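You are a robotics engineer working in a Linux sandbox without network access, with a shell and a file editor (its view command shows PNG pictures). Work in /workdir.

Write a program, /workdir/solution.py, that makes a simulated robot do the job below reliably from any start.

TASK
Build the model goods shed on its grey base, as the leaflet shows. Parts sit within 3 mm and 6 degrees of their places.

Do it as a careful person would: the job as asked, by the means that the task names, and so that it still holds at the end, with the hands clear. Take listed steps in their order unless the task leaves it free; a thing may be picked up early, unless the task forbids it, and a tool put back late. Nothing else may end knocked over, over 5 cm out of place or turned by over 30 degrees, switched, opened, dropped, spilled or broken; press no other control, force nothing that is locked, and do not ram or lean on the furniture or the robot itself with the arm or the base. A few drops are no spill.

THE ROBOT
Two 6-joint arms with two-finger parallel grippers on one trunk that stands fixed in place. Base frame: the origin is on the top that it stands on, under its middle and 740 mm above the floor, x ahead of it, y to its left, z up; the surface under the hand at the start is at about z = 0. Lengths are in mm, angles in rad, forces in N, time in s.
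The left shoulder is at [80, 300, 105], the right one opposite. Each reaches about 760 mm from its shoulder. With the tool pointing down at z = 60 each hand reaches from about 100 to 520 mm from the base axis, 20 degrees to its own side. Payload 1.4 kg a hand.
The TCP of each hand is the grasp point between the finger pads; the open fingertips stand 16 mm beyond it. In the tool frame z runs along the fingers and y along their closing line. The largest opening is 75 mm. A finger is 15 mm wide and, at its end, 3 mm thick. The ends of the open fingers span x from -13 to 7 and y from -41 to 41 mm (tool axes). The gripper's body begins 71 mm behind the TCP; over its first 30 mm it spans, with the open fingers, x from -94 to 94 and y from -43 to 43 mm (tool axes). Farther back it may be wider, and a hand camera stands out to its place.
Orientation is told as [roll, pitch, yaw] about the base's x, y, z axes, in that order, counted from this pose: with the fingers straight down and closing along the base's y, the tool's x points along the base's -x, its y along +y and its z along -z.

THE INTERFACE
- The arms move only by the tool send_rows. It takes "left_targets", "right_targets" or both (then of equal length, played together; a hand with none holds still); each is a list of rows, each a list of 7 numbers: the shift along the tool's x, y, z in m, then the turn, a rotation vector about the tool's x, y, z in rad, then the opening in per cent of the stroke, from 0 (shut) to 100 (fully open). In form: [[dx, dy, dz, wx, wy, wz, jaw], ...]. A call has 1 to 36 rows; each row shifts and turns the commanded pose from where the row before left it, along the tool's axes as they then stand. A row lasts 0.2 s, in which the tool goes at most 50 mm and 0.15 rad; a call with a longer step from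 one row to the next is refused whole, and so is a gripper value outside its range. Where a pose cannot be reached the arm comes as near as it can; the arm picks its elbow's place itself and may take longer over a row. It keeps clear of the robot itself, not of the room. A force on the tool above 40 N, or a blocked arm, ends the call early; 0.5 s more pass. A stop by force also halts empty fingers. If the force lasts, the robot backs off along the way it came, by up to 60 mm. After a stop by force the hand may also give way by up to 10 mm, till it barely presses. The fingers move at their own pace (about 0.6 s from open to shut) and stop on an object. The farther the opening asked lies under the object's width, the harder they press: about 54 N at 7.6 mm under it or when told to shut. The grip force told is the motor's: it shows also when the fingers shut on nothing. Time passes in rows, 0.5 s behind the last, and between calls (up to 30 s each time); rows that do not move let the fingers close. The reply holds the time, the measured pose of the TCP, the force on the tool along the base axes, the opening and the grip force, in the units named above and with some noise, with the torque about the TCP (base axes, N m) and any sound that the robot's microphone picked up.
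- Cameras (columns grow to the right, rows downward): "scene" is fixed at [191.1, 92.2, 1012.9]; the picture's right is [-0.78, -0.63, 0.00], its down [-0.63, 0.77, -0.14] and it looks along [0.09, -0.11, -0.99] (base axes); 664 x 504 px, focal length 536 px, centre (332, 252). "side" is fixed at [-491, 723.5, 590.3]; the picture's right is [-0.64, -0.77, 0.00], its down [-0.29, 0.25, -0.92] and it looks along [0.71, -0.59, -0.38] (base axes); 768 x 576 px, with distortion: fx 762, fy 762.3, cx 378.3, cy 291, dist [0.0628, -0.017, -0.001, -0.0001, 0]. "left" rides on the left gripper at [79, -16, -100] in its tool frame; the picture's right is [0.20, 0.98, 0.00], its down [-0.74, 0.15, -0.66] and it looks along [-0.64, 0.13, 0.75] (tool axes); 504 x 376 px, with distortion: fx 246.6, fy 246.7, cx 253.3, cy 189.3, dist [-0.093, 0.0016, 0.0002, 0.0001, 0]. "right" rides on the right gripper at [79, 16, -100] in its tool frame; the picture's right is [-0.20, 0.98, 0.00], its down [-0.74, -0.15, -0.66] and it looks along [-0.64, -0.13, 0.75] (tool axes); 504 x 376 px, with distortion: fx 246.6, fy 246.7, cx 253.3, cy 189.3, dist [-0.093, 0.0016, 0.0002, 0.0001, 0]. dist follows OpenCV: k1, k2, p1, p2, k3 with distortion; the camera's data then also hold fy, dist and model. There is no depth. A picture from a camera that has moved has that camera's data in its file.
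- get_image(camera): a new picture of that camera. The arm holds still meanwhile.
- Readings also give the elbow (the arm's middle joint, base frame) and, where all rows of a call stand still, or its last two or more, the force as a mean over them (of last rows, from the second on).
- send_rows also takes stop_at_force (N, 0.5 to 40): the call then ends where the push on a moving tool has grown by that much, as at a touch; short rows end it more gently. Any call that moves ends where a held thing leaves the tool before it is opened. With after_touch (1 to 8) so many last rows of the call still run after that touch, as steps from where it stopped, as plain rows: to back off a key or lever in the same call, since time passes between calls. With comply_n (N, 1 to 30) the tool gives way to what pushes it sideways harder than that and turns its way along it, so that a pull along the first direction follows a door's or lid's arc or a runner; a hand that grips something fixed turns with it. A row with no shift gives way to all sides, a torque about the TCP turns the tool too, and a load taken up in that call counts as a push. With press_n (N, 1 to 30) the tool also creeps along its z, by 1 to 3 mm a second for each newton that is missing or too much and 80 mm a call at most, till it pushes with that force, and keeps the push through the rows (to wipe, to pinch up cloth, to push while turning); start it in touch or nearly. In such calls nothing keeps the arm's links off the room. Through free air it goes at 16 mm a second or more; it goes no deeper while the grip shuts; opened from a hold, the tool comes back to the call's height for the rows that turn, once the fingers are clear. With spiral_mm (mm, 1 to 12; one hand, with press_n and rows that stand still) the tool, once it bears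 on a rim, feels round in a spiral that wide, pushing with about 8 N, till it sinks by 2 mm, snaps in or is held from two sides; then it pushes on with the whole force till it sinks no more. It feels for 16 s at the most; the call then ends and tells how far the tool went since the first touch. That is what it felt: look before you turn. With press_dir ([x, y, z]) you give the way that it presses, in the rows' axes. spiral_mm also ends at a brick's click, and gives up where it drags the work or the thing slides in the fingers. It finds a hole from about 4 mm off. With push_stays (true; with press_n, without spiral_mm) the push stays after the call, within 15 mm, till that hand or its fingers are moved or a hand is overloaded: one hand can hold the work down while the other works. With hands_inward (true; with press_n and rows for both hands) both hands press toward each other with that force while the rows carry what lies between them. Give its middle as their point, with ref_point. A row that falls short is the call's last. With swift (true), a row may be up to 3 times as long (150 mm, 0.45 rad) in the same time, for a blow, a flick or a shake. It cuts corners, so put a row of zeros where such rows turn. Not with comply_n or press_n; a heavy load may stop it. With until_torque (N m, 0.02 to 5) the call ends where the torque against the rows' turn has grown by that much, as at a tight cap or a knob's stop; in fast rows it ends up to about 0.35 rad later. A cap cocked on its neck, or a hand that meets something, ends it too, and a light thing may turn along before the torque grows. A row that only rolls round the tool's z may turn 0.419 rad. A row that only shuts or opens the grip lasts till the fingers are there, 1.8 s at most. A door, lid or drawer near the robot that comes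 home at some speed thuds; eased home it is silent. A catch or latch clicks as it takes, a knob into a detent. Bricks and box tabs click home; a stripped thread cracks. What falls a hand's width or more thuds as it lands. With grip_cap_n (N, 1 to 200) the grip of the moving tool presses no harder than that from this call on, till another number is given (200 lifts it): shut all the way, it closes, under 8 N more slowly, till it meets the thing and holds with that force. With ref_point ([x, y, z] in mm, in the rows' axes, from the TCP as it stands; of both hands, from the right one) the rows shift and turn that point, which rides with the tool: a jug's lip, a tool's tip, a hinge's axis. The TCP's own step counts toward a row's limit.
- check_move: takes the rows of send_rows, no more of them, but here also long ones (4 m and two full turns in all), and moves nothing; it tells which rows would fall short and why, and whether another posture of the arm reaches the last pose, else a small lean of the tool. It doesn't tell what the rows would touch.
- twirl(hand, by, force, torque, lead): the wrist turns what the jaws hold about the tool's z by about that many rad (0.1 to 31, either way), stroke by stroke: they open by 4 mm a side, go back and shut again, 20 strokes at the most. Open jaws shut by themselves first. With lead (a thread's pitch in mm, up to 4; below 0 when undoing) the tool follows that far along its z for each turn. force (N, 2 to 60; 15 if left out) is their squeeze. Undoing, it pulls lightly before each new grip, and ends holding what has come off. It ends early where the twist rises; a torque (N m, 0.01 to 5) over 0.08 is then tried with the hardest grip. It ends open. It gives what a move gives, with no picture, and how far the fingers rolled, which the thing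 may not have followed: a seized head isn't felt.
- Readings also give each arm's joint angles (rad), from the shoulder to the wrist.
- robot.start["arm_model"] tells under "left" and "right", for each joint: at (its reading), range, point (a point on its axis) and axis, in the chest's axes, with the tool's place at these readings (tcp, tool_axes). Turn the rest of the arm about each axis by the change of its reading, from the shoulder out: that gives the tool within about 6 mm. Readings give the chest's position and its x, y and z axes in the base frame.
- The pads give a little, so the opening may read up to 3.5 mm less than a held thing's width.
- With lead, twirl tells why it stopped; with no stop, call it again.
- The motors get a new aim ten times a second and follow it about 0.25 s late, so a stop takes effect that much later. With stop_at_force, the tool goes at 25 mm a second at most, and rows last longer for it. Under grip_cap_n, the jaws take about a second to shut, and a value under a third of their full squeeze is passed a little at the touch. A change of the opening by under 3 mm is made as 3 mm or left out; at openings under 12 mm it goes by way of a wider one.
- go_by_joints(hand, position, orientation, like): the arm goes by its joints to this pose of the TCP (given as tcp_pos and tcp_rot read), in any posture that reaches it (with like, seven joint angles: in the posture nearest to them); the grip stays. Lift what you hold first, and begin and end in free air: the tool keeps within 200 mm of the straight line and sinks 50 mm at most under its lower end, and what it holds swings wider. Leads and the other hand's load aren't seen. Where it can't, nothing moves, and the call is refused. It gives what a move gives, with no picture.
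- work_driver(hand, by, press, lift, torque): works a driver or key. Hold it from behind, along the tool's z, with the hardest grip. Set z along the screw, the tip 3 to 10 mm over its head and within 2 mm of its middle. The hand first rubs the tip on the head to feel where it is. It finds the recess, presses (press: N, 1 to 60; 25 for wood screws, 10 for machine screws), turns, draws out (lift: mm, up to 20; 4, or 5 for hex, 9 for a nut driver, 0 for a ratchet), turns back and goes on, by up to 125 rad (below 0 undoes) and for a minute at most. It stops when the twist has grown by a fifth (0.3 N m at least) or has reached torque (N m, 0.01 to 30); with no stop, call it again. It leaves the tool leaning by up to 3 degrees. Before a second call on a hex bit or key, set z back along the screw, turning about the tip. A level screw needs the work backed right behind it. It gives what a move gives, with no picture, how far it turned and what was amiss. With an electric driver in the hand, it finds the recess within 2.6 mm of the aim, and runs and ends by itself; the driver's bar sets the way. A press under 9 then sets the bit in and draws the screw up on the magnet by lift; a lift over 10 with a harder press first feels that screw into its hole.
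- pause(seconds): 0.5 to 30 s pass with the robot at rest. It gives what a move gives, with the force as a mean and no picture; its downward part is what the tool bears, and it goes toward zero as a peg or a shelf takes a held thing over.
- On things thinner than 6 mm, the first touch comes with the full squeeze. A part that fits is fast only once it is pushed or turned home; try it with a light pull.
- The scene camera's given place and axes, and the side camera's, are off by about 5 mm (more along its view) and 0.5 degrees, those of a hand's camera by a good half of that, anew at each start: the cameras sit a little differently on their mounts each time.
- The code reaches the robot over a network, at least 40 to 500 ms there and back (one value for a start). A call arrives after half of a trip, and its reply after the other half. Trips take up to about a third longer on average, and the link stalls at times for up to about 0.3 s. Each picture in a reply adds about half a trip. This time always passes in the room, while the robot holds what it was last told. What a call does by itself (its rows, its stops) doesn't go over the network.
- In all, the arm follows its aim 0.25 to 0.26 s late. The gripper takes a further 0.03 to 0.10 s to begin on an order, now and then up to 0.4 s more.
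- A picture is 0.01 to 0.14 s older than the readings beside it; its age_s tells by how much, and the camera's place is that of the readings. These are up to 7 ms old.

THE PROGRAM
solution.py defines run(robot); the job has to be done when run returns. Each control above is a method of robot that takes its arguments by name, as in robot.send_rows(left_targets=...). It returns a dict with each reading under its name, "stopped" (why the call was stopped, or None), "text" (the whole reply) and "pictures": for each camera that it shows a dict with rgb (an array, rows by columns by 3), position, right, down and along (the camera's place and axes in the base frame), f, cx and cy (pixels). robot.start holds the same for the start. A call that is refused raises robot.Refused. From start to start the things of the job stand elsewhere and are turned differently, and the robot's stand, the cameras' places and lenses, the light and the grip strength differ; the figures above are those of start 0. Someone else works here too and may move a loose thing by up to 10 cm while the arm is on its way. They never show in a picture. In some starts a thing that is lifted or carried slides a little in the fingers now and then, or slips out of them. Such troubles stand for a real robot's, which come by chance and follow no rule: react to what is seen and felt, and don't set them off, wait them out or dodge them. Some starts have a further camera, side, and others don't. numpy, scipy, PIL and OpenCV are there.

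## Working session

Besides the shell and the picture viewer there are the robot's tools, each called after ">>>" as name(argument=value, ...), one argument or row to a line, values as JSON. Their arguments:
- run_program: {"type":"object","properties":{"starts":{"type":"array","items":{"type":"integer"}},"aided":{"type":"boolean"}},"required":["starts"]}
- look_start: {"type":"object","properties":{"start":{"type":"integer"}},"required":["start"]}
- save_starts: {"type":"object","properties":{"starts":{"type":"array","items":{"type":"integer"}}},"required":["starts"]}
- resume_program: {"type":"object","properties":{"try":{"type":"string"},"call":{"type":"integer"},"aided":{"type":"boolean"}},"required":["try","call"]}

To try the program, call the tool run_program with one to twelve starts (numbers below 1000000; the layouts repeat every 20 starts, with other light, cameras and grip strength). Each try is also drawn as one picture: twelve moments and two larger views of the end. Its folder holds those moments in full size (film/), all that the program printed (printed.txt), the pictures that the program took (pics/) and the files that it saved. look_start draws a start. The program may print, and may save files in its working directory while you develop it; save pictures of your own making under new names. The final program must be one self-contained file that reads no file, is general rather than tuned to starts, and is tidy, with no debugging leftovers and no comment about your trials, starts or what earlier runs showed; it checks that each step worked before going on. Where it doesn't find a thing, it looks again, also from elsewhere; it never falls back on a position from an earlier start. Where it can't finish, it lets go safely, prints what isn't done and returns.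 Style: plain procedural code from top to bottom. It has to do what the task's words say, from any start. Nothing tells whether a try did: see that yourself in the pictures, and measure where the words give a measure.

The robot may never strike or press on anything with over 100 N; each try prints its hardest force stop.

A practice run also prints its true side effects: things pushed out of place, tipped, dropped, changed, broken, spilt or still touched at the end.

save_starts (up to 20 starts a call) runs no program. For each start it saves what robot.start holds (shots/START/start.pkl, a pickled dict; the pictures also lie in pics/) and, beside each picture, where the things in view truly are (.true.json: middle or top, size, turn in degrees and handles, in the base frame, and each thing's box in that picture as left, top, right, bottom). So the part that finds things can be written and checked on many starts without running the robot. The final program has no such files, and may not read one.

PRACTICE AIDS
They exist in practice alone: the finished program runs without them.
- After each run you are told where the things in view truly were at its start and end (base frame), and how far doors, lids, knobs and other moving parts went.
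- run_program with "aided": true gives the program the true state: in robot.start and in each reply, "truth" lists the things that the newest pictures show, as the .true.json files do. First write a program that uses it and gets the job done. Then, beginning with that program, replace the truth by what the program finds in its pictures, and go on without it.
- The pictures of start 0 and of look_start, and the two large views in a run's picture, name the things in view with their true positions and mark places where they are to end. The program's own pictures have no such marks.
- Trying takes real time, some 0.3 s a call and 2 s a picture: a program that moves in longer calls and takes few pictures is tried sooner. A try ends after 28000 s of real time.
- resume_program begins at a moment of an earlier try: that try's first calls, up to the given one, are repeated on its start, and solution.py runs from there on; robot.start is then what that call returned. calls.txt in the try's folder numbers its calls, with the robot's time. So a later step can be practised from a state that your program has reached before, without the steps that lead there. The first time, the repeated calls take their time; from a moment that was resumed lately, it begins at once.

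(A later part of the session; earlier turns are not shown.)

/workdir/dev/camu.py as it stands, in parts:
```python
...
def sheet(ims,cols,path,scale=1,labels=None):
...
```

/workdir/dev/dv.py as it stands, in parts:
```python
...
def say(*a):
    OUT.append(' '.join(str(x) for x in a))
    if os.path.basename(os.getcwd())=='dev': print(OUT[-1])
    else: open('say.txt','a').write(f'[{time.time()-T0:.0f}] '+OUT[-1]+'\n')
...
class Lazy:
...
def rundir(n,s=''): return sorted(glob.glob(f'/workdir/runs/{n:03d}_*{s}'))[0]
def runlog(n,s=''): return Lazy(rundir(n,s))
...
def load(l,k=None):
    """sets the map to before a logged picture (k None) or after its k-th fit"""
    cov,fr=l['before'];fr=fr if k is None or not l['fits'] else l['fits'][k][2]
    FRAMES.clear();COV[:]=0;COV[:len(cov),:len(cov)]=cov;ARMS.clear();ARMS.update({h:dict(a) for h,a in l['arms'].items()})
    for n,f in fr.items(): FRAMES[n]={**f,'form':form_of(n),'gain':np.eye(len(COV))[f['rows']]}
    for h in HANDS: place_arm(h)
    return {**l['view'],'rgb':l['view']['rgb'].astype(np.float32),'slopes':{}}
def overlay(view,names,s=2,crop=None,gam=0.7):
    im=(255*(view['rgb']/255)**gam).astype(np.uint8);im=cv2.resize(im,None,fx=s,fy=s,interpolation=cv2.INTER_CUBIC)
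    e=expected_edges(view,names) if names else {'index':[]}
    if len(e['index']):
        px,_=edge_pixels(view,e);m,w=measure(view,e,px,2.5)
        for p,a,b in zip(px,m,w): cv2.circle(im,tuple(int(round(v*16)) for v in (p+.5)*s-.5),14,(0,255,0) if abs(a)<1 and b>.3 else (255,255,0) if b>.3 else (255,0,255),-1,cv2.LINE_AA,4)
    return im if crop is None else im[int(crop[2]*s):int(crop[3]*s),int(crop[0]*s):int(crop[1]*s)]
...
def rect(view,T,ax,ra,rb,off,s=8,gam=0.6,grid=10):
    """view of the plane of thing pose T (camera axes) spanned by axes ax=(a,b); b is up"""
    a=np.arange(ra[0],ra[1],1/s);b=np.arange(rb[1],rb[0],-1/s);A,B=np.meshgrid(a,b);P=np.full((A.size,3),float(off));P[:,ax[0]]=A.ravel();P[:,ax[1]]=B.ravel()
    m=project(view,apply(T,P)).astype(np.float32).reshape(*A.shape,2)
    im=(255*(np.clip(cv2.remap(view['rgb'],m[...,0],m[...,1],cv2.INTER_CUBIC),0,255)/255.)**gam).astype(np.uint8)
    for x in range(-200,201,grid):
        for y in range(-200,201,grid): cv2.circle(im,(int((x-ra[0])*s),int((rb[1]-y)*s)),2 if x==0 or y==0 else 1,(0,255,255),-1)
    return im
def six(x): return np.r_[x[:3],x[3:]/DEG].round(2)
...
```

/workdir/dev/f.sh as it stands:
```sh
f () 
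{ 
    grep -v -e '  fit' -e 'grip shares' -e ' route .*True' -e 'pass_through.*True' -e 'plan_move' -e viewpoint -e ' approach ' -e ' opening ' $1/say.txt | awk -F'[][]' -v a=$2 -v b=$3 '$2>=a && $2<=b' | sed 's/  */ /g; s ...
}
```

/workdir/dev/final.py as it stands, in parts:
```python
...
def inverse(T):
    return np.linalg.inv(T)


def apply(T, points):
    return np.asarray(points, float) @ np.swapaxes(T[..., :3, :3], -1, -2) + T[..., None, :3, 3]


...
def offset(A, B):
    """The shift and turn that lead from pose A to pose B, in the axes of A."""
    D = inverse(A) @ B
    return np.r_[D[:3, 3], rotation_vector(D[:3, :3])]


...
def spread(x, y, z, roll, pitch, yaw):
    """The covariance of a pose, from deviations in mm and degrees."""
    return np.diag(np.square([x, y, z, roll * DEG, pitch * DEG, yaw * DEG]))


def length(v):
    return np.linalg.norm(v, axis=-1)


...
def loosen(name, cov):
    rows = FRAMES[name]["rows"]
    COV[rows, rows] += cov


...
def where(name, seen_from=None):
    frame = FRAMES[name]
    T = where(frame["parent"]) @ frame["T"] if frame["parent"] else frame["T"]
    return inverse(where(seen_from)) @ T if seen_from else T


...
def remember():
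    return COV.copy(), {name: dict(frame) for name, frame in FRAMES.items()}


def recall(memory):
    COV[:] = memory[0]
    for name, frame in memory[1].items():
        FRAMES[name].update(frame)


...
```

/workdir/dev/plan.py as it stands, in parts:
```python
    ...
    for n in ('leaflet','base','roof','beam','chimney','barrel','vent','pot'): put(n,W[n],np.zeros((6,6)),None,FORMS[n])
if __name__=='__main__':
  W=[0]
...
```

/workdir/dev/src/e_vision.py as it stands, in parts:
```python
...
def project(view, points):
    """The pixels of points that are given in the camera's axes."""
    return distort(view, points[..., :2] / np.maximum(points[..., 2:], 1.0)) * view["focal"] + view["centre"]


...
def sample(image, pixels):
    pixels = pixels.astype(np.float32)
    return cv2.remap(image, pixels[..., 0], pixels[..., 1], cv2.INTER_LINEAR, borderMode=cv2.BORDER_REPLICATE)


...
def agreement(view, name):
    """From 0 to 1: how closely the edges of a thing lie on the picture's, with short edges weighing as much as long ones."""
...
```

```bash
cd /workdir/runs; . ../dev/f.sh; f 028_start2008 350 612 | cut -c1-140
```

```text
[356] grip [-0.37 -0.01 -0.96 -0.01 -0.13 -0. ] [0.66 0.15 0.66 0.3 0.29 0.4 ]
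[359] take right post 2 -> True 19.1s
[359] carry post 2 [ 98. 119. 48. 48.] -5
[370] seen True [-2.47 0.6 44.5 -0.13 0.4 0.14] grip [-0.45 -0.06 -1.12 0.05 -0.27 -0.05]
[376] seen True [-0.26 1.58 15.1 0.43 -0.44 -0.11] grip [-0.38 -0.08 -1.13 0.02 -0.32 -0.13]
[380] lowered, by readings [ 0.71 1.07 13.89 -0.4 0.23 -0.17] [0. 0.]
[382] seen True [ 0.2 1.53 14.29 -0.41 0.33 -0.14] grip [-0.33 -0.09 -1.14 -0. -0.37 -0.15]
[389] seen True [ 1.18 -0.23 20.74 -0.06 -0.15 -0.21] grip [-0.32 -0.1 -1.19 -0. -0.41 -0.2 ]
[395] lowered, by readings [ 1.88 -0.02 14.15 -0.15 0.02 0.25] [-0.08 -0.61]
[397] seen True [ 2.14 0.53 14.33 -0.23 0.06 0.25] grip [-0.29 -0.1 -1.22 -0.03 -0.47 -0.24]
[405] seen True [ 2.19 0.43 17.92 0.28 -0.55 0.22] grip [-0.28 -0.09 -1.27 -0.05 -0.53 -0.27]
[409] lowered, by readings [-0.77 -0.27 5.87 0.16 -0.06 0.01] [-0.94 -0.83]
[410] seen True [-0.62 -0.39 5.04 0.3 -0.18 0.06] grip [-0.21 -0.1 -1.33 -0.06 -0.5 -0.31]
[414] lowered, by readings [-0.15 -1.18 1.24 -0.2 0.07 -0.04] [-0.94 -0.83]
[415] seen True [-0.41 -0.4 1.41 -0.14 0.16 -0.07] grip [-0.18 -0.1 -1.33 -0.07 -0.49 -0.33]
[415] TAPS post 2 3
[415] insert right post 2 base -> True 55.9s
[422] share post 2 0.98
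[422] spot post 2 -> True 0.1s
[422] seated? post 2 True [-0.21 -0.11 1.58 -0.18 0.17 -0.61] [0.22 1.14 1.12 0.92 0.24 0.81]
[422] build_step post 2 -> True 81.8s
[423] CHECKPOINT 2 clock 264.0
[423] STEP post 3 right 0.99 tilt 0 [ 0. 0. 57.] 16 1.0 base [-10. -40. 4.] 0
[437] grip [-0.02 -0.01 -1.47 -0. 0.19 -0. ] [0.67 0.15 0.62 0.3 0.29 0.4 ]
[441] take right post 3 -> True 17.5s
[441] carry post 3 [98. 98. 48. 48.] -5
[451] seen True [-0.72 -2.02 44.04 -0.23 0.04 0.08] grip [ 0.07 -0.03 -1.45 0.01 0.15 -0.03]
[457] NOTE slid [0.72 0.83 0.64 0.59] [-1.74 -0.01 2.96 0.02 2.99 -0.05]
[457] seen True [ 0.94 1.31 15.31 3.08 -0.1 0.49] grip [-1.66 -0.04 1.51 0.03 3.14 -0.08]
[461] lowered, by readings [0.19 0.14 3.97 0.02 0.1 0.14] [0. 0.]
[463] seen True [-0.02 0.55 4.17 0.13 0.19 0.23] grip [-1.68 -0.03 1.36 0.03 3.19 -0.07]
[466] lowered, by readings [0.1 0.43 1.36 0.01 0.19 0.19] [0. 0.]
[468] seen True [-0.01 0.45 2.06 -0. 0.15 0.25] grip [-1.65 -0.03 1.28 0.02 3.17 -0.07]
[468] TAPS post 3 1
[468] insert right post 3 base -> True 27.1s
[475] share post 3 0.96
[475] spot post 3 -> True 0.1s
[475] seated? post 3 True [ 0.59 1.02 2.19 0.45 -0.37 -0.11] [0.27 1.11 1.13 0.89 0.28 0.72]
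[475] build_step post 3 -> True 52.2s
[476] CHECKPOINT 3 clock 310.3
[476] STEP post 4 right 0.99 tilt 0 [ 0. 0. 57.] 16 1.0 base [-10. 40. 4.] 0
[492] grip [-0.03 -0.01 -1.61 -0. -0.12 -0. ] [0.77 0.15 0.68 0.3 0.3 0.4 ]
[496] take right post 4 -> True 19.4s
[496] carry post 4 [ 98. 125. 48. 48.] -5
[503] seen True [ 3.46 2.05 45.07 -0.25 -0.28 0.26] grip [-0.3 0.01 -1.8 -0.05 -0.18 0.01]
[509] NOTE slid [0.67 0.72 0.48] [-2.02 -0.04 2.84 0.04 3. -0.04]
[509] seen True [ 0.53 1.66 15.92 3.09 -0.02 0.22] grip [-2.31 -0.03 1.02 -0.01 2.81 -0.03]
[513] lowered, by readings [-0.24 0.24 3.55 0.24 0. -0.27] [0. 0.]
[515] seen True [-0.3 0.43 4.55 0.17 -0.05 -0.22] grip [-2.1 -0.03 0.73 -0.03 2.74 -0.07]
[519] lowered, by readings [-0.63 0.46 -0.44 0.08 -0.04 0.38] [0. 0.]
[520] seen True [-0.41 0.45 -0.27 0.06 -0.09 0.39] grip [-1.98 -0.02 0.6 -0.04 2.75 -0.07]
[520] TAPS post 4 1
[520] insert right post 4 base -> True 24.8s
[528] share post 4 1.0
[528] spot post 4 -> True 0.1s
[528] seated? post 4 True [-0.04 -0.13 0.72 0.38 -0.28 0.53] [0.22 1.04 1.11 0.87 0.22 0.74]
[528] build_step post 4 -> True 52.1s
[530] CHECKPOINT 4 clock 357.3
[530] STEP post 5 right 0.99 tilt 0 [ 0. 0. 57.] 16 1.0 base [ 58. -40. 4.] 0
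[543] grip [-0.72 0. -0.42 0. -0.49 -0. ] [0.75 0.15 0.66 0.3 0.27 0.4 ]
[547] take right post 5 -> True 17.0s
[547] carry post 5 [ 99. 126. 114. 48.] -5
[554] seen True [ 0.18 -0.05 41.34 0.15 0.36 0.28] grip [-1. -0.03 -0.44 0.22 -0.59 -0.01]
[557] NOTE slid [0.76 0.83 0.85 0.61] [-2.34 -0.03 3.93 -0.02 4.99 0.02]
[558] seen True [-1.55 0.2 15.33 0.18 5.06 -0.11] grip [-3.38 -0.07 3.47 0.2 4.4 0.02]
[561] lowered, by readings [-1.09 0.19 4.1 0.16 0.42 -0.18] [0. 0.]
[562] seen True [-1.79 0.02 4.51 0.14 0.5 -0.19] grip [-3.29 -0.07 3.19 0.18 4.4 0. ]
[565] lowered, by readings [-1.82 -0.25 2.31 0.04 0.4 0.31] [0. 0.]
[566] seen True [-1.66 -0.22 2.44 0.03 0.39 0.29] grip [-3.28 -0.08 3.12 0.16 4.37 0.01]
[566] TAPS post 5 1
[566] insert right post 5 base -> True 19.3s
[571] share post 5 0.97
[571] spot post 5 -> True 0.1s
[571] seated? post 5 True [-1.92 0.5 2.54 0.43 0.68 0.11] [1.08 0.26 1.19 0.27 0.9 0.76]
[571] build_step post 5 -> True 41.7s
[572] CHECKPOINT 5 clock 397.7
[572] STEP post 6 right 0.99 tilt 0 [ 0. 0. 57.] 16 1.0 base [58. 40. 4.] 0
[582] grip [ 0.8 -0.01 -0.61 -0. -0.01 -0.01] [0.76 0.15 0.65 0.3 0.28 0.4 ]
[585] take right post 6 -> True 12.8s
[585] carry post 6 [99. 99. 48. 48.] -5
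[589] seen True [ 1.75 2.02 45.82 0.16 -0.33 0.11] grip [ 0.19 0.06 -0.9 -0.06 0.02 0.07]
[593] NOTE slid [0.69 0.79 0.77 0.48] [-1.72 -0.01 2.31 -0.03 2.86 0.01]
[593] seen True [-0.44 2.3 17.62 2.95 -0.19 -0.02] grip [-1.51 0.05 1.38 -0.1 2.88 0.08]
[596] lowered, by readings [0.16 0.62 6.06 0.05 0.24 0.07] [0. 0.]
[598] seen True [0.11 0.63 6.3 0.16 0.18 0.12] grip [-1.42 0.05 1.26 -0.11 2.83 0.07]
[601] lowered, by readings [ 0.4 0.65 2.69 0.27 -0.22 0.3 ] [0. 0.]
[602] seen True [ 0.21 0.66 2.96 0.22 -0.19 0.27] grip [-1.37 0.05 1.14 -0.12 2.8 0.09]
[602] TAPS post 6 1
[602] insert right post 6 base -> True 17.2s
[609] share post 6 1.0
[609] spot post 6 -> True 0.2s
[609] seated? post 6 True [ 0.5 1.16 2.66 0.41 -0.25 0.21] [0.25 1.06 1.08 0.92 0.27 0.8 ]
[609] build_step post 6 -> True 36.7s
[610] CHECKPOINT 6 clock 439.6
[610] STEP partition left 0.69 tilt -20 [ 0. 0. 66.] 5.5 1.0 base [-10. 0. 18.] 0
```

```bash
cd /workdir/dev; cat > t30.py <<'E'
from dv import *
import dv,re
dv.say=lambda *a:None
def events():
    for d in sorted(glob.glob('/workdir/runs/028_*')+glob.glob('/workdir/runs/030_*')):
        n=None
        for l in open(d+'/say.txt'):
            if m:=re.match(r'\[(\d+)\]   fit (\d+)',l): n=int(m[2])
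            if 'NOTE slid' in l: yield d,n
def cg(view,hand,lat,rot):
    held, grip, before = ARMS[hand]["held"], hand + " grip", remember()
    results=[]
    down=-where(grip)[2,:3]*(1,0,1)
    cov=spread(lat,0,lat,0,rot,0); cov[:3,:3]+=np.outer(down,down)*6
    for slid in (0, -4, 3, 7, 11, 15):
        FRAMES[grip]["T"] = FRAMES[grip]["T"] @ at(*down*slid)
        loosen(grip, cov if slid else CREEP)
        dv._fit(view, [held])
        results.append((agreement(view,held),offset(before[1][grip]["T"], FRAMES[grip]["T"])))
        recall(before)
    ok=[r for r in results[1:] if length(r[1][:3])>2.8] or [(0,np.zeros(6))]
    b=max(ok,key=first)
    return f'{results[0][0]:.2f} {b[0]:.2f} {six(b[1])[[0,2,4]].round(1)}', b[0]-max(0.05,0.22*(1-results[0][0]))>max(results[0][0],0.3)
for d,n in events():
    l=Lazy(d)[n];v=load(l);h=l['hand']
    print(d[-4:],n,ARMS[h]['held'],(-where(h+' grip')[2,:3]).round(2)[[0,2]],*cg(v,h,1.5,5),'|',*cg(v,h,0.4,3))
E
OMP_NUM_THREADS=1 python t30.py | sed 's/  */ /g'
```

```text
2000 15 post 1 [-0. 1.] 0.63 0.50 [ 0.2 15. -0.7] False | 0.63 0.52 [ 0. 11. -0.5] False
2000 201 barrel [-0.49 0.87] 0.61 0.73 [-3. 4.1 1.7] True | 0.61 0.70 [-2.2 3.1 1.5] True
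2000 202 barrel [-0.5 0.87] 0.63 0.80 [ 2.9 -3.3 10.2] True | 0.63 0.75 [ 2. -2.4 0.9] True
2000 204 barrel [-0.5 0.87] 0.20 0.59 [-3.6 4.2 -0.2] True | 0.19 0.42 [-2.7 4.1 -0.2] False
2000 220 barrel [-0.64 0.76] 0.36 0.48 [ 3.7 -3.3 -5.6] False | 0.36 0.42 [ 4.3 -4.3 -4.3] False
2000 224 barrel [-0.65 0.76] 0.33 0.49 [-3.9 6.1 -5.9] True | 0.33 0.43 [-3.1 4.6 -0.5] False
2000 225 barrel [-0.64 0.77] 0.40 0.30 [-2.1 3.7 -4.8] False | 0.40 0.08 [-6.7 10.6 -0.6] False
2000 227 barrel [-0.68 0.73] 0.48 0.62 [-1.2 3.2 11.7] True | 0.48 0.60 [-1.7 4.4 11.4] True
2002 59 post 6 [-0.01 1. ] 0.74 0.58 [ 0.4 10.5 -1.1] False | 0.74 0.59 [-0. 10.6 -0.1] False
2002 284 pot [0.51 0.86] 0.00 0.00 [ 1.3 2.7 -0.8] False | 0.00 0.55 [-2.5 -4.6 0.1] True
2002 285 pot [0.51 0.86] 0.57 0.62 [-2.4 -3.6 -4.6] False | 0.53 0.62 [-2. -3.9 -5.3] False
2003 12 post 1 [-0. 1.] 0.66 0.87 [-0.3 3.6 -0.7] True | 0.66 0.87 [-0.2 3.5 -0.8] True
2003 13 post 1 [0.01 1. ] 0.70 0.77 [-1.3 3.4 1.5] True | 0.70 0.56 [ 0.1 15.1 -0.1] False
2003 15 post 1 [0. 1.] 0.54 0.81 [ 1.8 -2.7 -4.1] True | 0.54 0.48 [ 0. 14.9 -2.4] False
2003 21 post 2 [0.01 1. ] 0.81 0.65 [-0.4 9.9 -0.9] False | 0.81 0.65 [-0.1 13. -2.4] False
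2003 56 post 6 [0. 1.] 0.81 0.53 [ 0. 15. -0.4] False | 0.81 0.56 [ 0.1 11.5 -0.3] False
2003 205 barrel [0.76 0.65] 0.50 0.73 [2. 2. 0.2] True | 0.51 0.53 [ 5.6 4.9 -0.2] False
2004 27 post 3 [0. 1.] 0.73 0.82 [-0.7 3.5 1.8] True | 0.75 0.82 [-0.8 3.6 1.8] True
2004 35 post 4 [-0. 1.] 0.49 0.89 [-1.5 3.8 3. ] True | 0.49 0.61 [ 0.1 11. 0.1] True
2004 37 post 4 [0. 1.] 0.52 0.64 [ 0.8 14.8 -3.2] True | 0.52 0.63 [ 0.2 -3.8 -0.5] True
2004 54 post 6 [-0. 1.] 0.78 0.53 [ 0.6 14.9 -0.1] False | 0.78 0.65 [ 0.1 -4. 0.4] False
2004 67 partition [0.34 0.94] 0.70 0.86 [2.3 1.9 0.2] True | 0.70 0.73 [ 1.5 2.6 -0.5] False
2004 108 plain [0.5 0.87] 0.61 0.89 [ 2.8 7.4 -0.6] True | 0.61 0.89 [ 3.3 6.2 -1.3] True
2004 246 barrel [-0.65 0.76] 0.35 0.41 [-1.9 4.5 0.4] False | 0.35 0.40 [-2.1 4. 1.5] False
2005 69 partition [0.35 0.94] 0.62 0.51 [ 4.6 4.5 -6. ] False | 0.62 0.36 [2.7 7.3 1. ] False
2006 140 window 2 [0.34 0.94] 0.50 0.69 [ 1.1 2.8 -0.8] True | 0.50 0.67 [ 1.1 3.6 -1. ] True
2008 32 post 3 [-0. 1.] 0.72 0.86 [-1.6 2.7 2.9] True | 0.72 0.73 [-0.2 2.9 1.3] False
2008 40 post 4 [0. 1.] 0.67 0.81 [-1.7 2.4 2.8] True | 0.67 0.52 [ 0.1 11. 0.6] False
2008 47 post 5 [-0. 1.] 0.76 0.90 [-1.7 3.2 4.6] True | 0.76 0.76 [-0. 11. 0.3] False
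2008 54 post 6 [-0. 1.] 0.69 0.86 [-1.9 2.4 2.3] True | 0.69 0.55 [-0. 15. -1.2] False
2008 248 barrel [-0.5 0.87] 0.50 0.64 [-2.2 2.3 1.8] True | 0.50 0.45 [-2.5 3.6 0.5] False
2009 36 post 4 [0. 1.] 0.64 0.77 [-0.9 3.4 1.9] True | 0.64 0.73 [-0.4 2.9 1.6] True
2009 129 window 2 [0.33 0.94] 0.36 0.62 [ 1.3 4.2 -0.3] True | 0.37 0.61 [ 1.4 4.2 -0.4] True
2010 13 post 1 [-0. 1.] 0.65 0.68 [-1.6 5.1 3.7] False | 0.66 0.65 [-0.6 3.9 3.2] False
2010 14 post 1 [0. 1.] 0.72 0.90 [-1.9 2.8 3.2] True | 0.72 0.59 [ 0.1 11. 0.1] False
2010 16 post 1 [0. 1.] 0.69 0.80 [ 1.7 -2.2 -1.7] True | 0.69 0.47 [ 0.2 10.8 1.2] False
2010 23 post 2 [-0. 1.] 0.78 0.85 [-1.9 2.5 2.4] True | 0.78 0.60 [-0. 10.8 0.8] False
2010 31 post 3 [-0. 1.] 0.76 0.81 [-1.8 2.7 3.4] True | 0.76 0.50 [ 0. 11. 0.2] False
2010 37 post 4 [-0.17 0.99] 0.71 0.75 [-2. 3.2 2.9] False | 0.71 0.57 [-2.5 14.2 -0.1] False
2010 53 post 5 [0. 1.] 0.78 0.79 [-2.1 3. 4.4] False | 0.78 0.63 [ 0.2 10.9 -0.2] False
2010 196 barrel [-0.18 0.98] 0.00 0.61 [-1.6 2.4 -0.1] True | 0.00 0.00 [-2.3 13. 0.1] False
2010 210 barrel [-0.34 0.94] 0.68 0.81 [-2.1 3.4 3. ] True | 0.68 0.79 [-1.4 2.9 1.9] True
2025 52 post 6 [0. 1.] 0.74 0.84 [-1.7 2.3 3.3] True | 0.74 0.68 [-0.1 7. 0.2] False
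2025 173 barrel [-0.5 0.86] 0.51 0.70 [-2.1 2.2 4.7] True | 0.51 0.47 [-3. 3.7 1.4] False
2025 255 pot [0.19 0.98] 0.00 0.40 [-0.5 -3.2 -0.4] False | 0.00 0.50 [-0.6 -3.1 -0.6] False
```

```bash
cd /workdir/dev; cat > t31.py <<'E'
from dv import *
import dv
ims=[];lab=[]
for run,st,idx in ((28,'2000',(199,200,201,202,204)),(30,'2010',(195,196,210)),(28,'2008',(248,))):
  L=runlog(run,st)
  for i in idx:
    v=load(L[i],0);r=40;p=project(v,apply(where('barrel',v['camera']),[(0,0,14)]))[0].astype(int).clip(r,v['size']-r);c=(p[0]-r,p[0]+r,p[1]-r,p[1]+r)
    ims+=[overlay(v,[],4,c),overlay(v,['barrel'],4,c)];lab+=[(st,i)]*2
sheet(ims,6,'/workdir/v/a.png',1,lab)
E
OMP_NUM_THREADS=1 python t31.py
```

```text
(no output)
```

View /workdir/v/a.png

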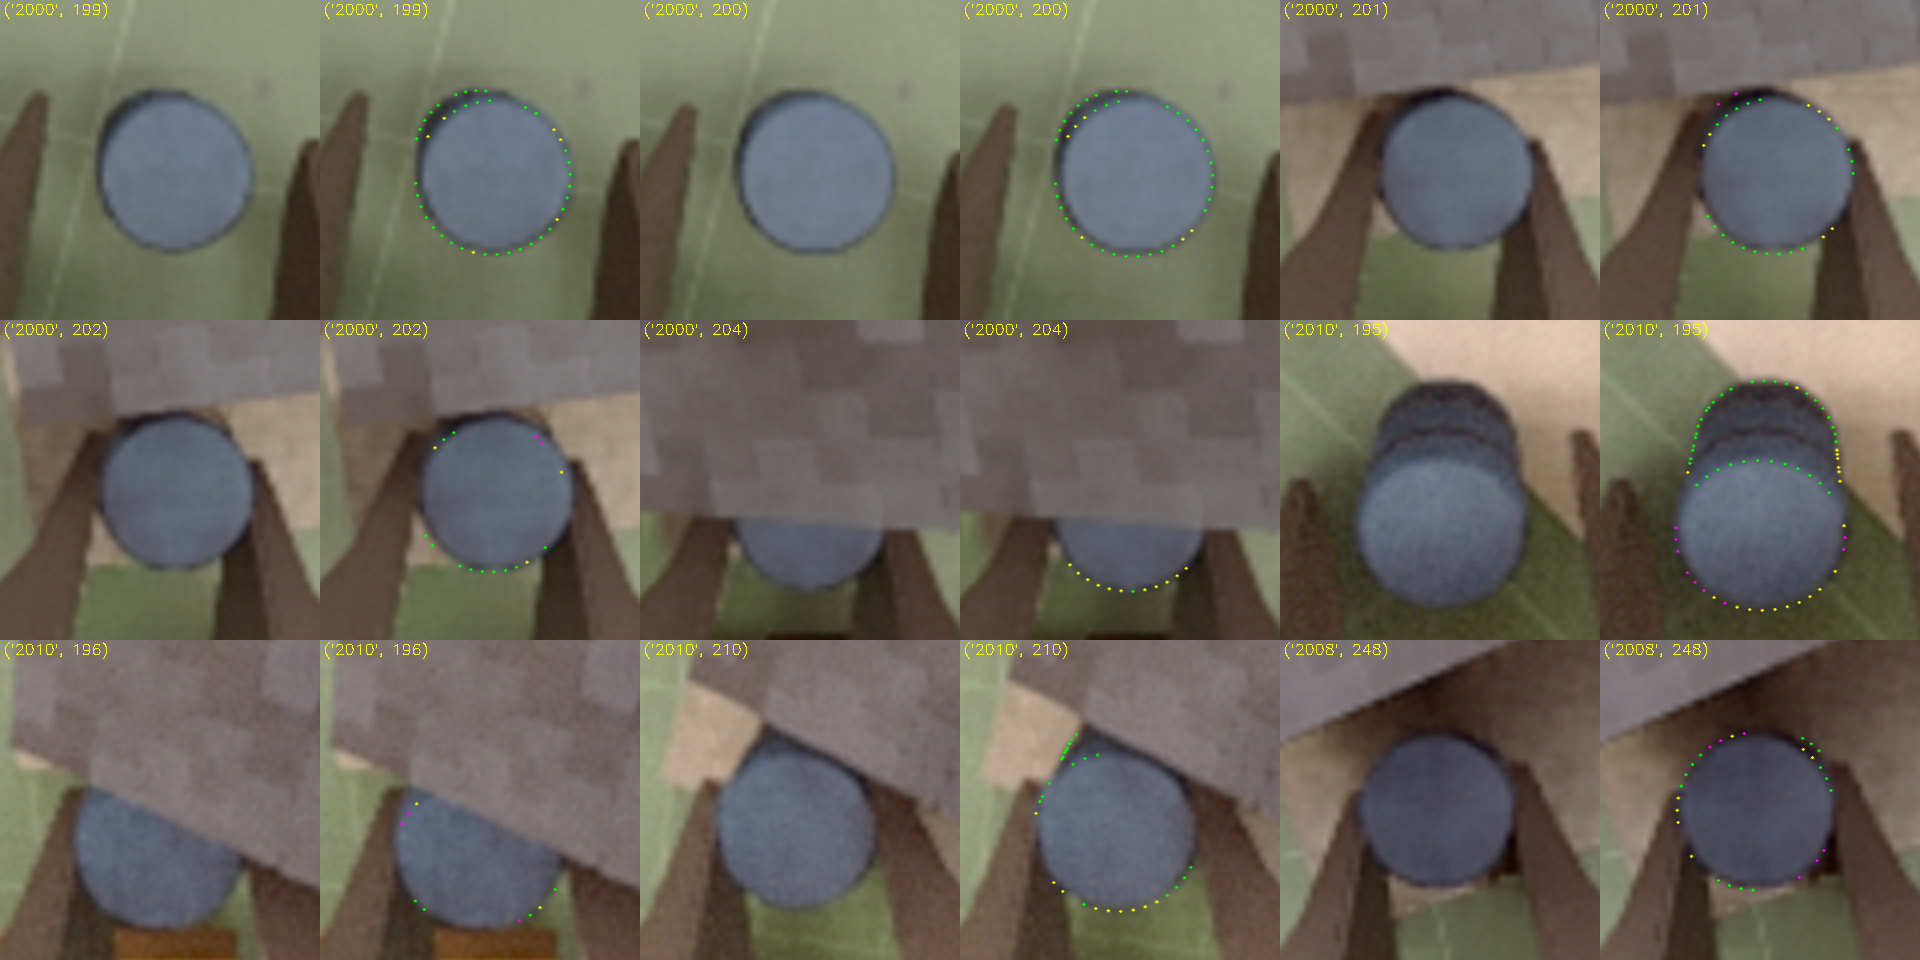

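```bash
cd /workdir/runs; for d in 027_* 028_* 030_*; do echo "$d $(grep -e 'STEP barrel' -e 'TAPS barrel' -e 'STEP pot' -e 'TAPS pot' $d/say.txt | sed 's/  */ /g; s/^\[[0-9]*\] //; s/STEP \([a-z]\)[a-z]* \([lr]\)[a-z]* \([0-9.]*\) tilt \([-0-9]*\) .*\(base\|None\|chimney\).*/\1:\2,\3,t\4,\5/; s/TAPS [a-z]* /#/' | tr '\n' ' ' | cut -c1-250) $(tail -1 $d/printed.txt | cut -c1-40)"; done
```

```text
027_start10001  
027_start11002  
027_start12003  
027_start13004  
027_start14007  
027_start15009 b:r,0.74,t30,None b:r,0.74,t30,None b:r,0.0,t50,None b:r,0.0,t50,None b:r,0.0,t50,None b:r,0.0,t50,None b:r,0.0,t50,None b:r,0.0,t50,None b:r,0.0,t50,None b:r,0.0,t51,None b:r,0.0,t51,None p:r,0.79,t10,None p:r,0.79,t10,None p:r,0.79,t10,None p:r,0.7 
028_start2000 b:l,0.37,t-30,base #2 b:l,0.15,t-19,base b:l,0.12,t-20,base b:l,0.13,t-20,base b:l,0.12,t-19,base b:l,0.12,t-19,base #6 p:r,0.38,t30,chimney #1  The shed is built.
028_start2001 b:r,0.34,t0,base #2 p:r,0.45,t20,chimney #2  The shed is built.
028_start2002 b:l,0.42,t0,base #1 p:l,0.38,t30,chimney p:l,0.38,t30,chimney #7  The shed is built.
028_start2003 b:r,0.34,t50,base b:r,0.15,t0,None #1 b:r,0.28,t-42,base b:r,0.32,t-41,base #2 p:r,0.45,t20,chimney p:r,0.45,t20,chimney p:r,0.45,t20,chimney p:r,0.45,t20,chimney p:r,0.45,t20,chimney p:r,0.45,t20,chimney p:r,0.45,t20,chimney p:r,0.45,t20,chimney p:r The shed is built.
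028_start2004 b:r,0.34,t-40,base #2 p:r,0.45,t20,chimney #1  The shed is built.
028_start2005  Not done: gable 2, plain, window 1, door
028_start2006  Not done: beam, roof, chimney, vent, bar
028_start2007 b:r,0.35,t-40,base #1 p:r,0.45,t20,chimney #2  The shed is built.
028_start2008 b:r,0.42,t-30,base #1 p:r,0.45,t20,chimney #1  The shed is built.
028_start2009 b:r,0.36,t50,base #1 p:r,0.45,t20,chimney #1  The shed is built.
030_start2010 b:r,0.29,t-10,base #1 b:r,0.18,t-33,base #1 p:r,0.42,t20,chimney #1  Not done: beam
030_start2025 b:r,0.29,t-30,base #1 p:r,0.25,t50,chimney #1 p:r,0.16,t50,chimney #1 p:r,0.15,t50,chimney #1 p:r,0.04,t50,chimney #1 p:r,0.04,t50,chimney #1 p:r,0.01,t49,chimney #1 p:r,0.02,t40,chimney #1 p:r,0.01,t40,chimney #1 p:r,0.0,t50,chimney #1 p:r,0.0,t50,c Not done: roof, chimney, pot
```

```bash
cd /workdir/dev; grep -n "def drum" -A16 src/b_shapes.py; grep -n "def shape" -A32 src/b_shapes.py; grep -n "PAINTS" -B1 -A16 src/b_shapes.py | head -40
```

```text
66:def drum(radius, zs, paint, chamfer=0.0, sides=20):
67-    rings = {(radius - chamfer, zs[0]), (radius, zs[0] + chamfer), (radius, zs[1])}
68-    return solid([(r * np.cos(a), r * np.sin(a), z) for a in np.arange(sides) * 2 * np.pi / sides for r, z in rings], paint)
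69-
70-
71-def prism(xs, section, paint):
72-    """A section in y and z, mirrored in y and drawn out along x."""
73-    return solid([(x, side * y, z) for x in xs for y, z in section for side in (-1, 1)], paint)
74-
75-
76-def plate(outline, thickness, paint):
77-    """An outline in x and z, made thick along y."""
78-    return solid([(x, y, z) for x, z in outline for y in (-thickness / 2, thickness / 2)], paint)
79-
80-
81-def pierced(xs, ys, zs, holes, floor, paint, floor_paint="hole"):
82-    """A slab with oblong holes (x0, x1, y0, y1) that reach down to the floor, as boxes."""
109:def shape(solids, hulls=None, pitch=1.5, above=-1e3):
110-    """Packs solids for ray casting and for fitting their edges above this height.
111-    The hulls are plainer solids to keep clear of."""
112-    width = max(len(s["planes"]) for s in solids)
113-    planes = np.tile([0, 0, 0, -1.0], (len(solids), width, 1))
114-    for i, s in enumerate(solids):
115-        planes[i, :len(s["planes"])] = s["planes"]
116-
117-    def outside(points):
118-        return (np.einsum("nc,skc->nsk", points, planes[..., :3]) + planes[..., 3]).max(2).min(1) > -0.02
119-
120-    strewn, skin = along_edges(solids, pitch), over_faces(solids)
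121-    strewn, skin = strewn[outside(strewn[:, :3]) & (strewn[:, 2] > above)], skin[outside(skin[:, :3] + 0.04 * skin[:, 3:6])]
122-    corners = np.concatenate([s["corners"] for s in solids])
123-    low, high = corners.min(0), corners.max(0)
124-    hulls = [box(*zip(low, high), "lead")] if hulls is None else hulls
125-    return {"planes": planes, "paints": np.array([s["paint"] for s in solids]), "strewn": strewn, "skin": skin,
126-            "low": low, "high": high, "hulls": [s["fence"] for s in hulls], "pieces": [s["fence"] for s in solids],
127-            "outline": np.concatenate([along_edges(hulls, 16.0)[:, :3], *(s["corners"] for s in hulls)])}
5-# The usual colour of each paint on a face that looks up, and on an upright face.
6:PAINTS = {
7-    "table": ((224, 184, 154), (224, 184, 154)),
8-    "mat": ((105, 110, 76), (105, 110, 76)),
9-    "stone": ((170, 137, 114), (54, 37, 22)),
10-    "hole": ((76, 56, 42), (36, 24, 16)),
11-    "step": ((222, 175, 129), (120, 85, 55)),
12-    "rack": ((152, 100, 53), (71, 38, 11)),
13-    "post": ((58, 31, 19), (48, 23, 12)),
14-    "brick": ((150, 58, 34), (92, 28, 12)),
15-    "cream": ((203, 157, 118), (122, 87, 53)),
16-    "green": ((70, 72, 36), (40, 38, 12)),
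17-    "pane": ((90, 62, 44), (62, 39, 24)),
18-    "beam": ((148, 93, 46), (52, 24, 5)),
19-    "slate": ((75, 61, 56), (44, 31, 26)),
20-    "ridge": ((169, 69, 32), (98, 26, 8)),
21-    "lead": ((102, 79, 68), (58, 39, 29)),
22-    "zinc": ((190, 150, 120), (120, 89, 62)),
--
32-}
33:PAINT_NAMES = list(PAINTS)
34:PAINT_COLOURS = np.array(list(PAINTS.values()), float)
35-
36-
37-def solid(points, paint):
38-    """The convex solid round these points."""
39-    points = np.array(points, float)
40-    hull = ConvexHull(points)
41-    planes = hull.equations[np.unique(hull.equations.round(4) + 0.0, axis=0, return_index=True)[1]]
42-    corners = points[hull.vertices]
43-    lies_on = np.abs(corners @ planes[:, :3].T + planes[:, 3]) < 0.02
44-    edges = [(corners[i], corners[j]) for i, j in itertools.combinations(range(len(corners)), 2)
45-             if (lies_on[i] & lies_on[j]).sum() > 1]
46-    bounds = np.c_[np.r_[np.eye(3), -np.eye(3)], np.r_[-corners.max(0), corners.min(0)]]
47-    faces = np.c_[points[hull.simplices].reshape(-1, 9), hull.equations[:, :3], np.full(len(hull.simplices), PAINT_NAMES.index(paint))]
48-    return {"planes": planes, "paint": PAINT_NAMES.index(paint), "edges": edges, "corners": corners, "faces": faces,
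49-            "fence": np.unique(np.r_[planes, bounds].round(4) + 0.0, axis=0)}
50-
```

```bash
cd /workdir/dev; cat > t32.py <<'E'
from dv import *
import dv,re
def span(d,name):
    n=None;out=[];on=False
    for l in open(d+'/say.txt'):
        if 'STEP ' in l: on=f'STEP {name}' in l
        if on and (m:=re.match(r'\[(\d+)\]   fit (\d+)',l)): out.append(int(m[2]))
    return sorted(set(out))
if __name__=='__main__':
  ims=[];lab=[]
  for run,st in ((28,'2009'),(28,'2001'),(28,'2002')):
    L=runlog(run,st);idx=span(rundir(run,st),'barrel');print(idx)
    for i in idx[1:9:1][:8]:
      v=load(L[i],-1);r=44;p=project(v,apply(where('barrel',v['camera']),[(0,0,12)]))[0].astype(int).clip(r,v['size']-r);c=(p[0]-r,p[0]+r,p[1]-r,p[1]+r)
      ims+=[overlay(v,['barrel','base'],3,c)];lab+=[(st,i)]
  sheet(ims,8,'/workdir/v/a.png',1,lab)
E
OMP_NUM_THREADS=1 python t32.py
```

```text
[196, 197, 198, 199, 200, 201, 202, 203]
[155, 156, 157, 158, 159, 160, 161, 162, 163, 164]
[255, 256, 257, 258, 259, 260, 261, 262, 263, 264, 265]
```

View /workdir/v/a.png

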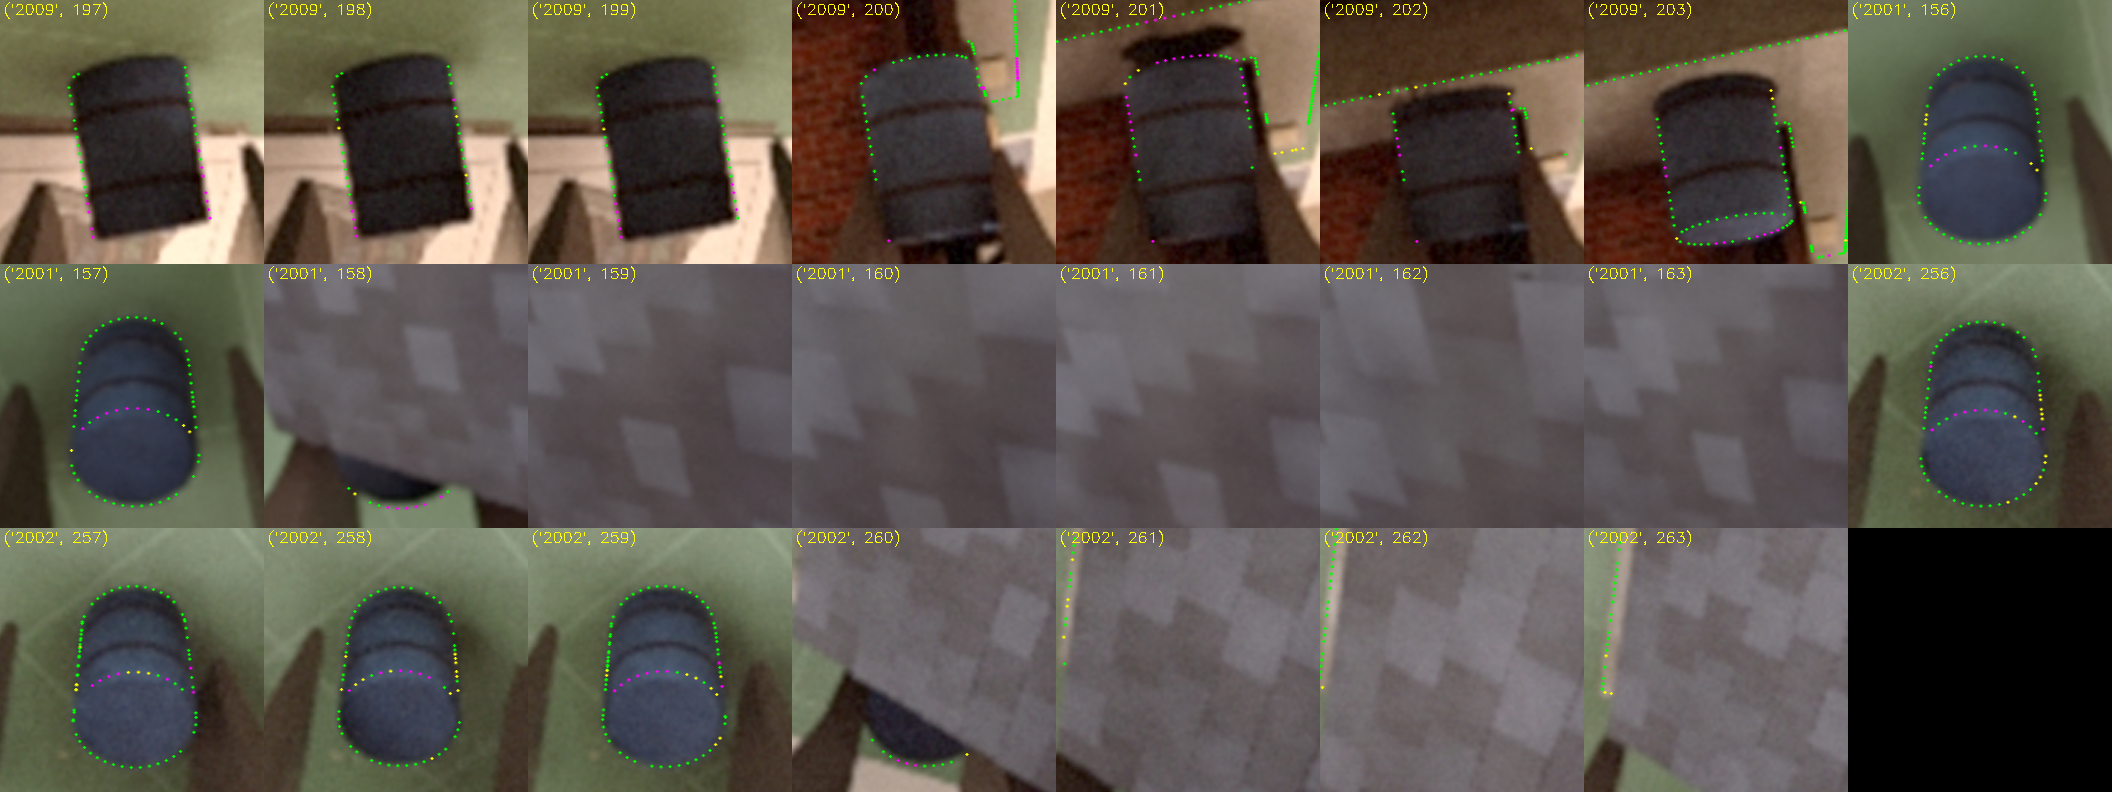

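```bash
cd /workdir/dev; cat > t33.py <<'E'
from dv import *
ims=[]
def facing(v,name):
    T=where(name);c=where(v['camera'])[:3,3]-T[:3,3]
    return inverse(where(v['camera']))@at(*T[:3,3],np.arctan2(c[1],c[0])+np.pi/2)
for run,st,i in ((28,'2009',197),(28,'2009',199),(28,'2009',201),(28,'2009',203)):
    v=load(runlog(run,st)[i],-1);ims.append(rect(v,facing(v,'barrel'),(0,2),(-16,16),(-12,34),0,s=14,gam=0.5,grid=5))
sheet(ims,4,'/workdir/v/a.png',1)
v=load(runlog(28,'2009')[199],-1);T=facing(v,'barrel')
for z in (2,4,6,9,12,15,18,21,24,27,28.5):
    xs=np.arange(-14,14,.1);g=sample(v['rgb'],project(v,apply(T,np.c_[xs,0*xs,0*xs+z]))[None])[0];g=((g/255)**1.7).sum(1);d=np.abs(np.convolve(np.gradient(g),np.ones(7)/7,'same'))
    a,b=xs[10:70][d[10:70].argmax()],xs[210:270][d[210:270].argmax()];print(z,round((b-a)/2,2),round((a+b)/2,2))
E
OMP_NUM_THREADS=1 python t33.py
```

```text
2 10.95 0.05
4 10.75 -0.05
6 10.75 0.05
9 11.1 0.3
12 10.95 -0.05
15 10.7 -0.0
18 10.95 0.15
21 10.8 -0.1
24 10.9 0.1
27 10.8 0.1
28.5 10.9 0.2
```

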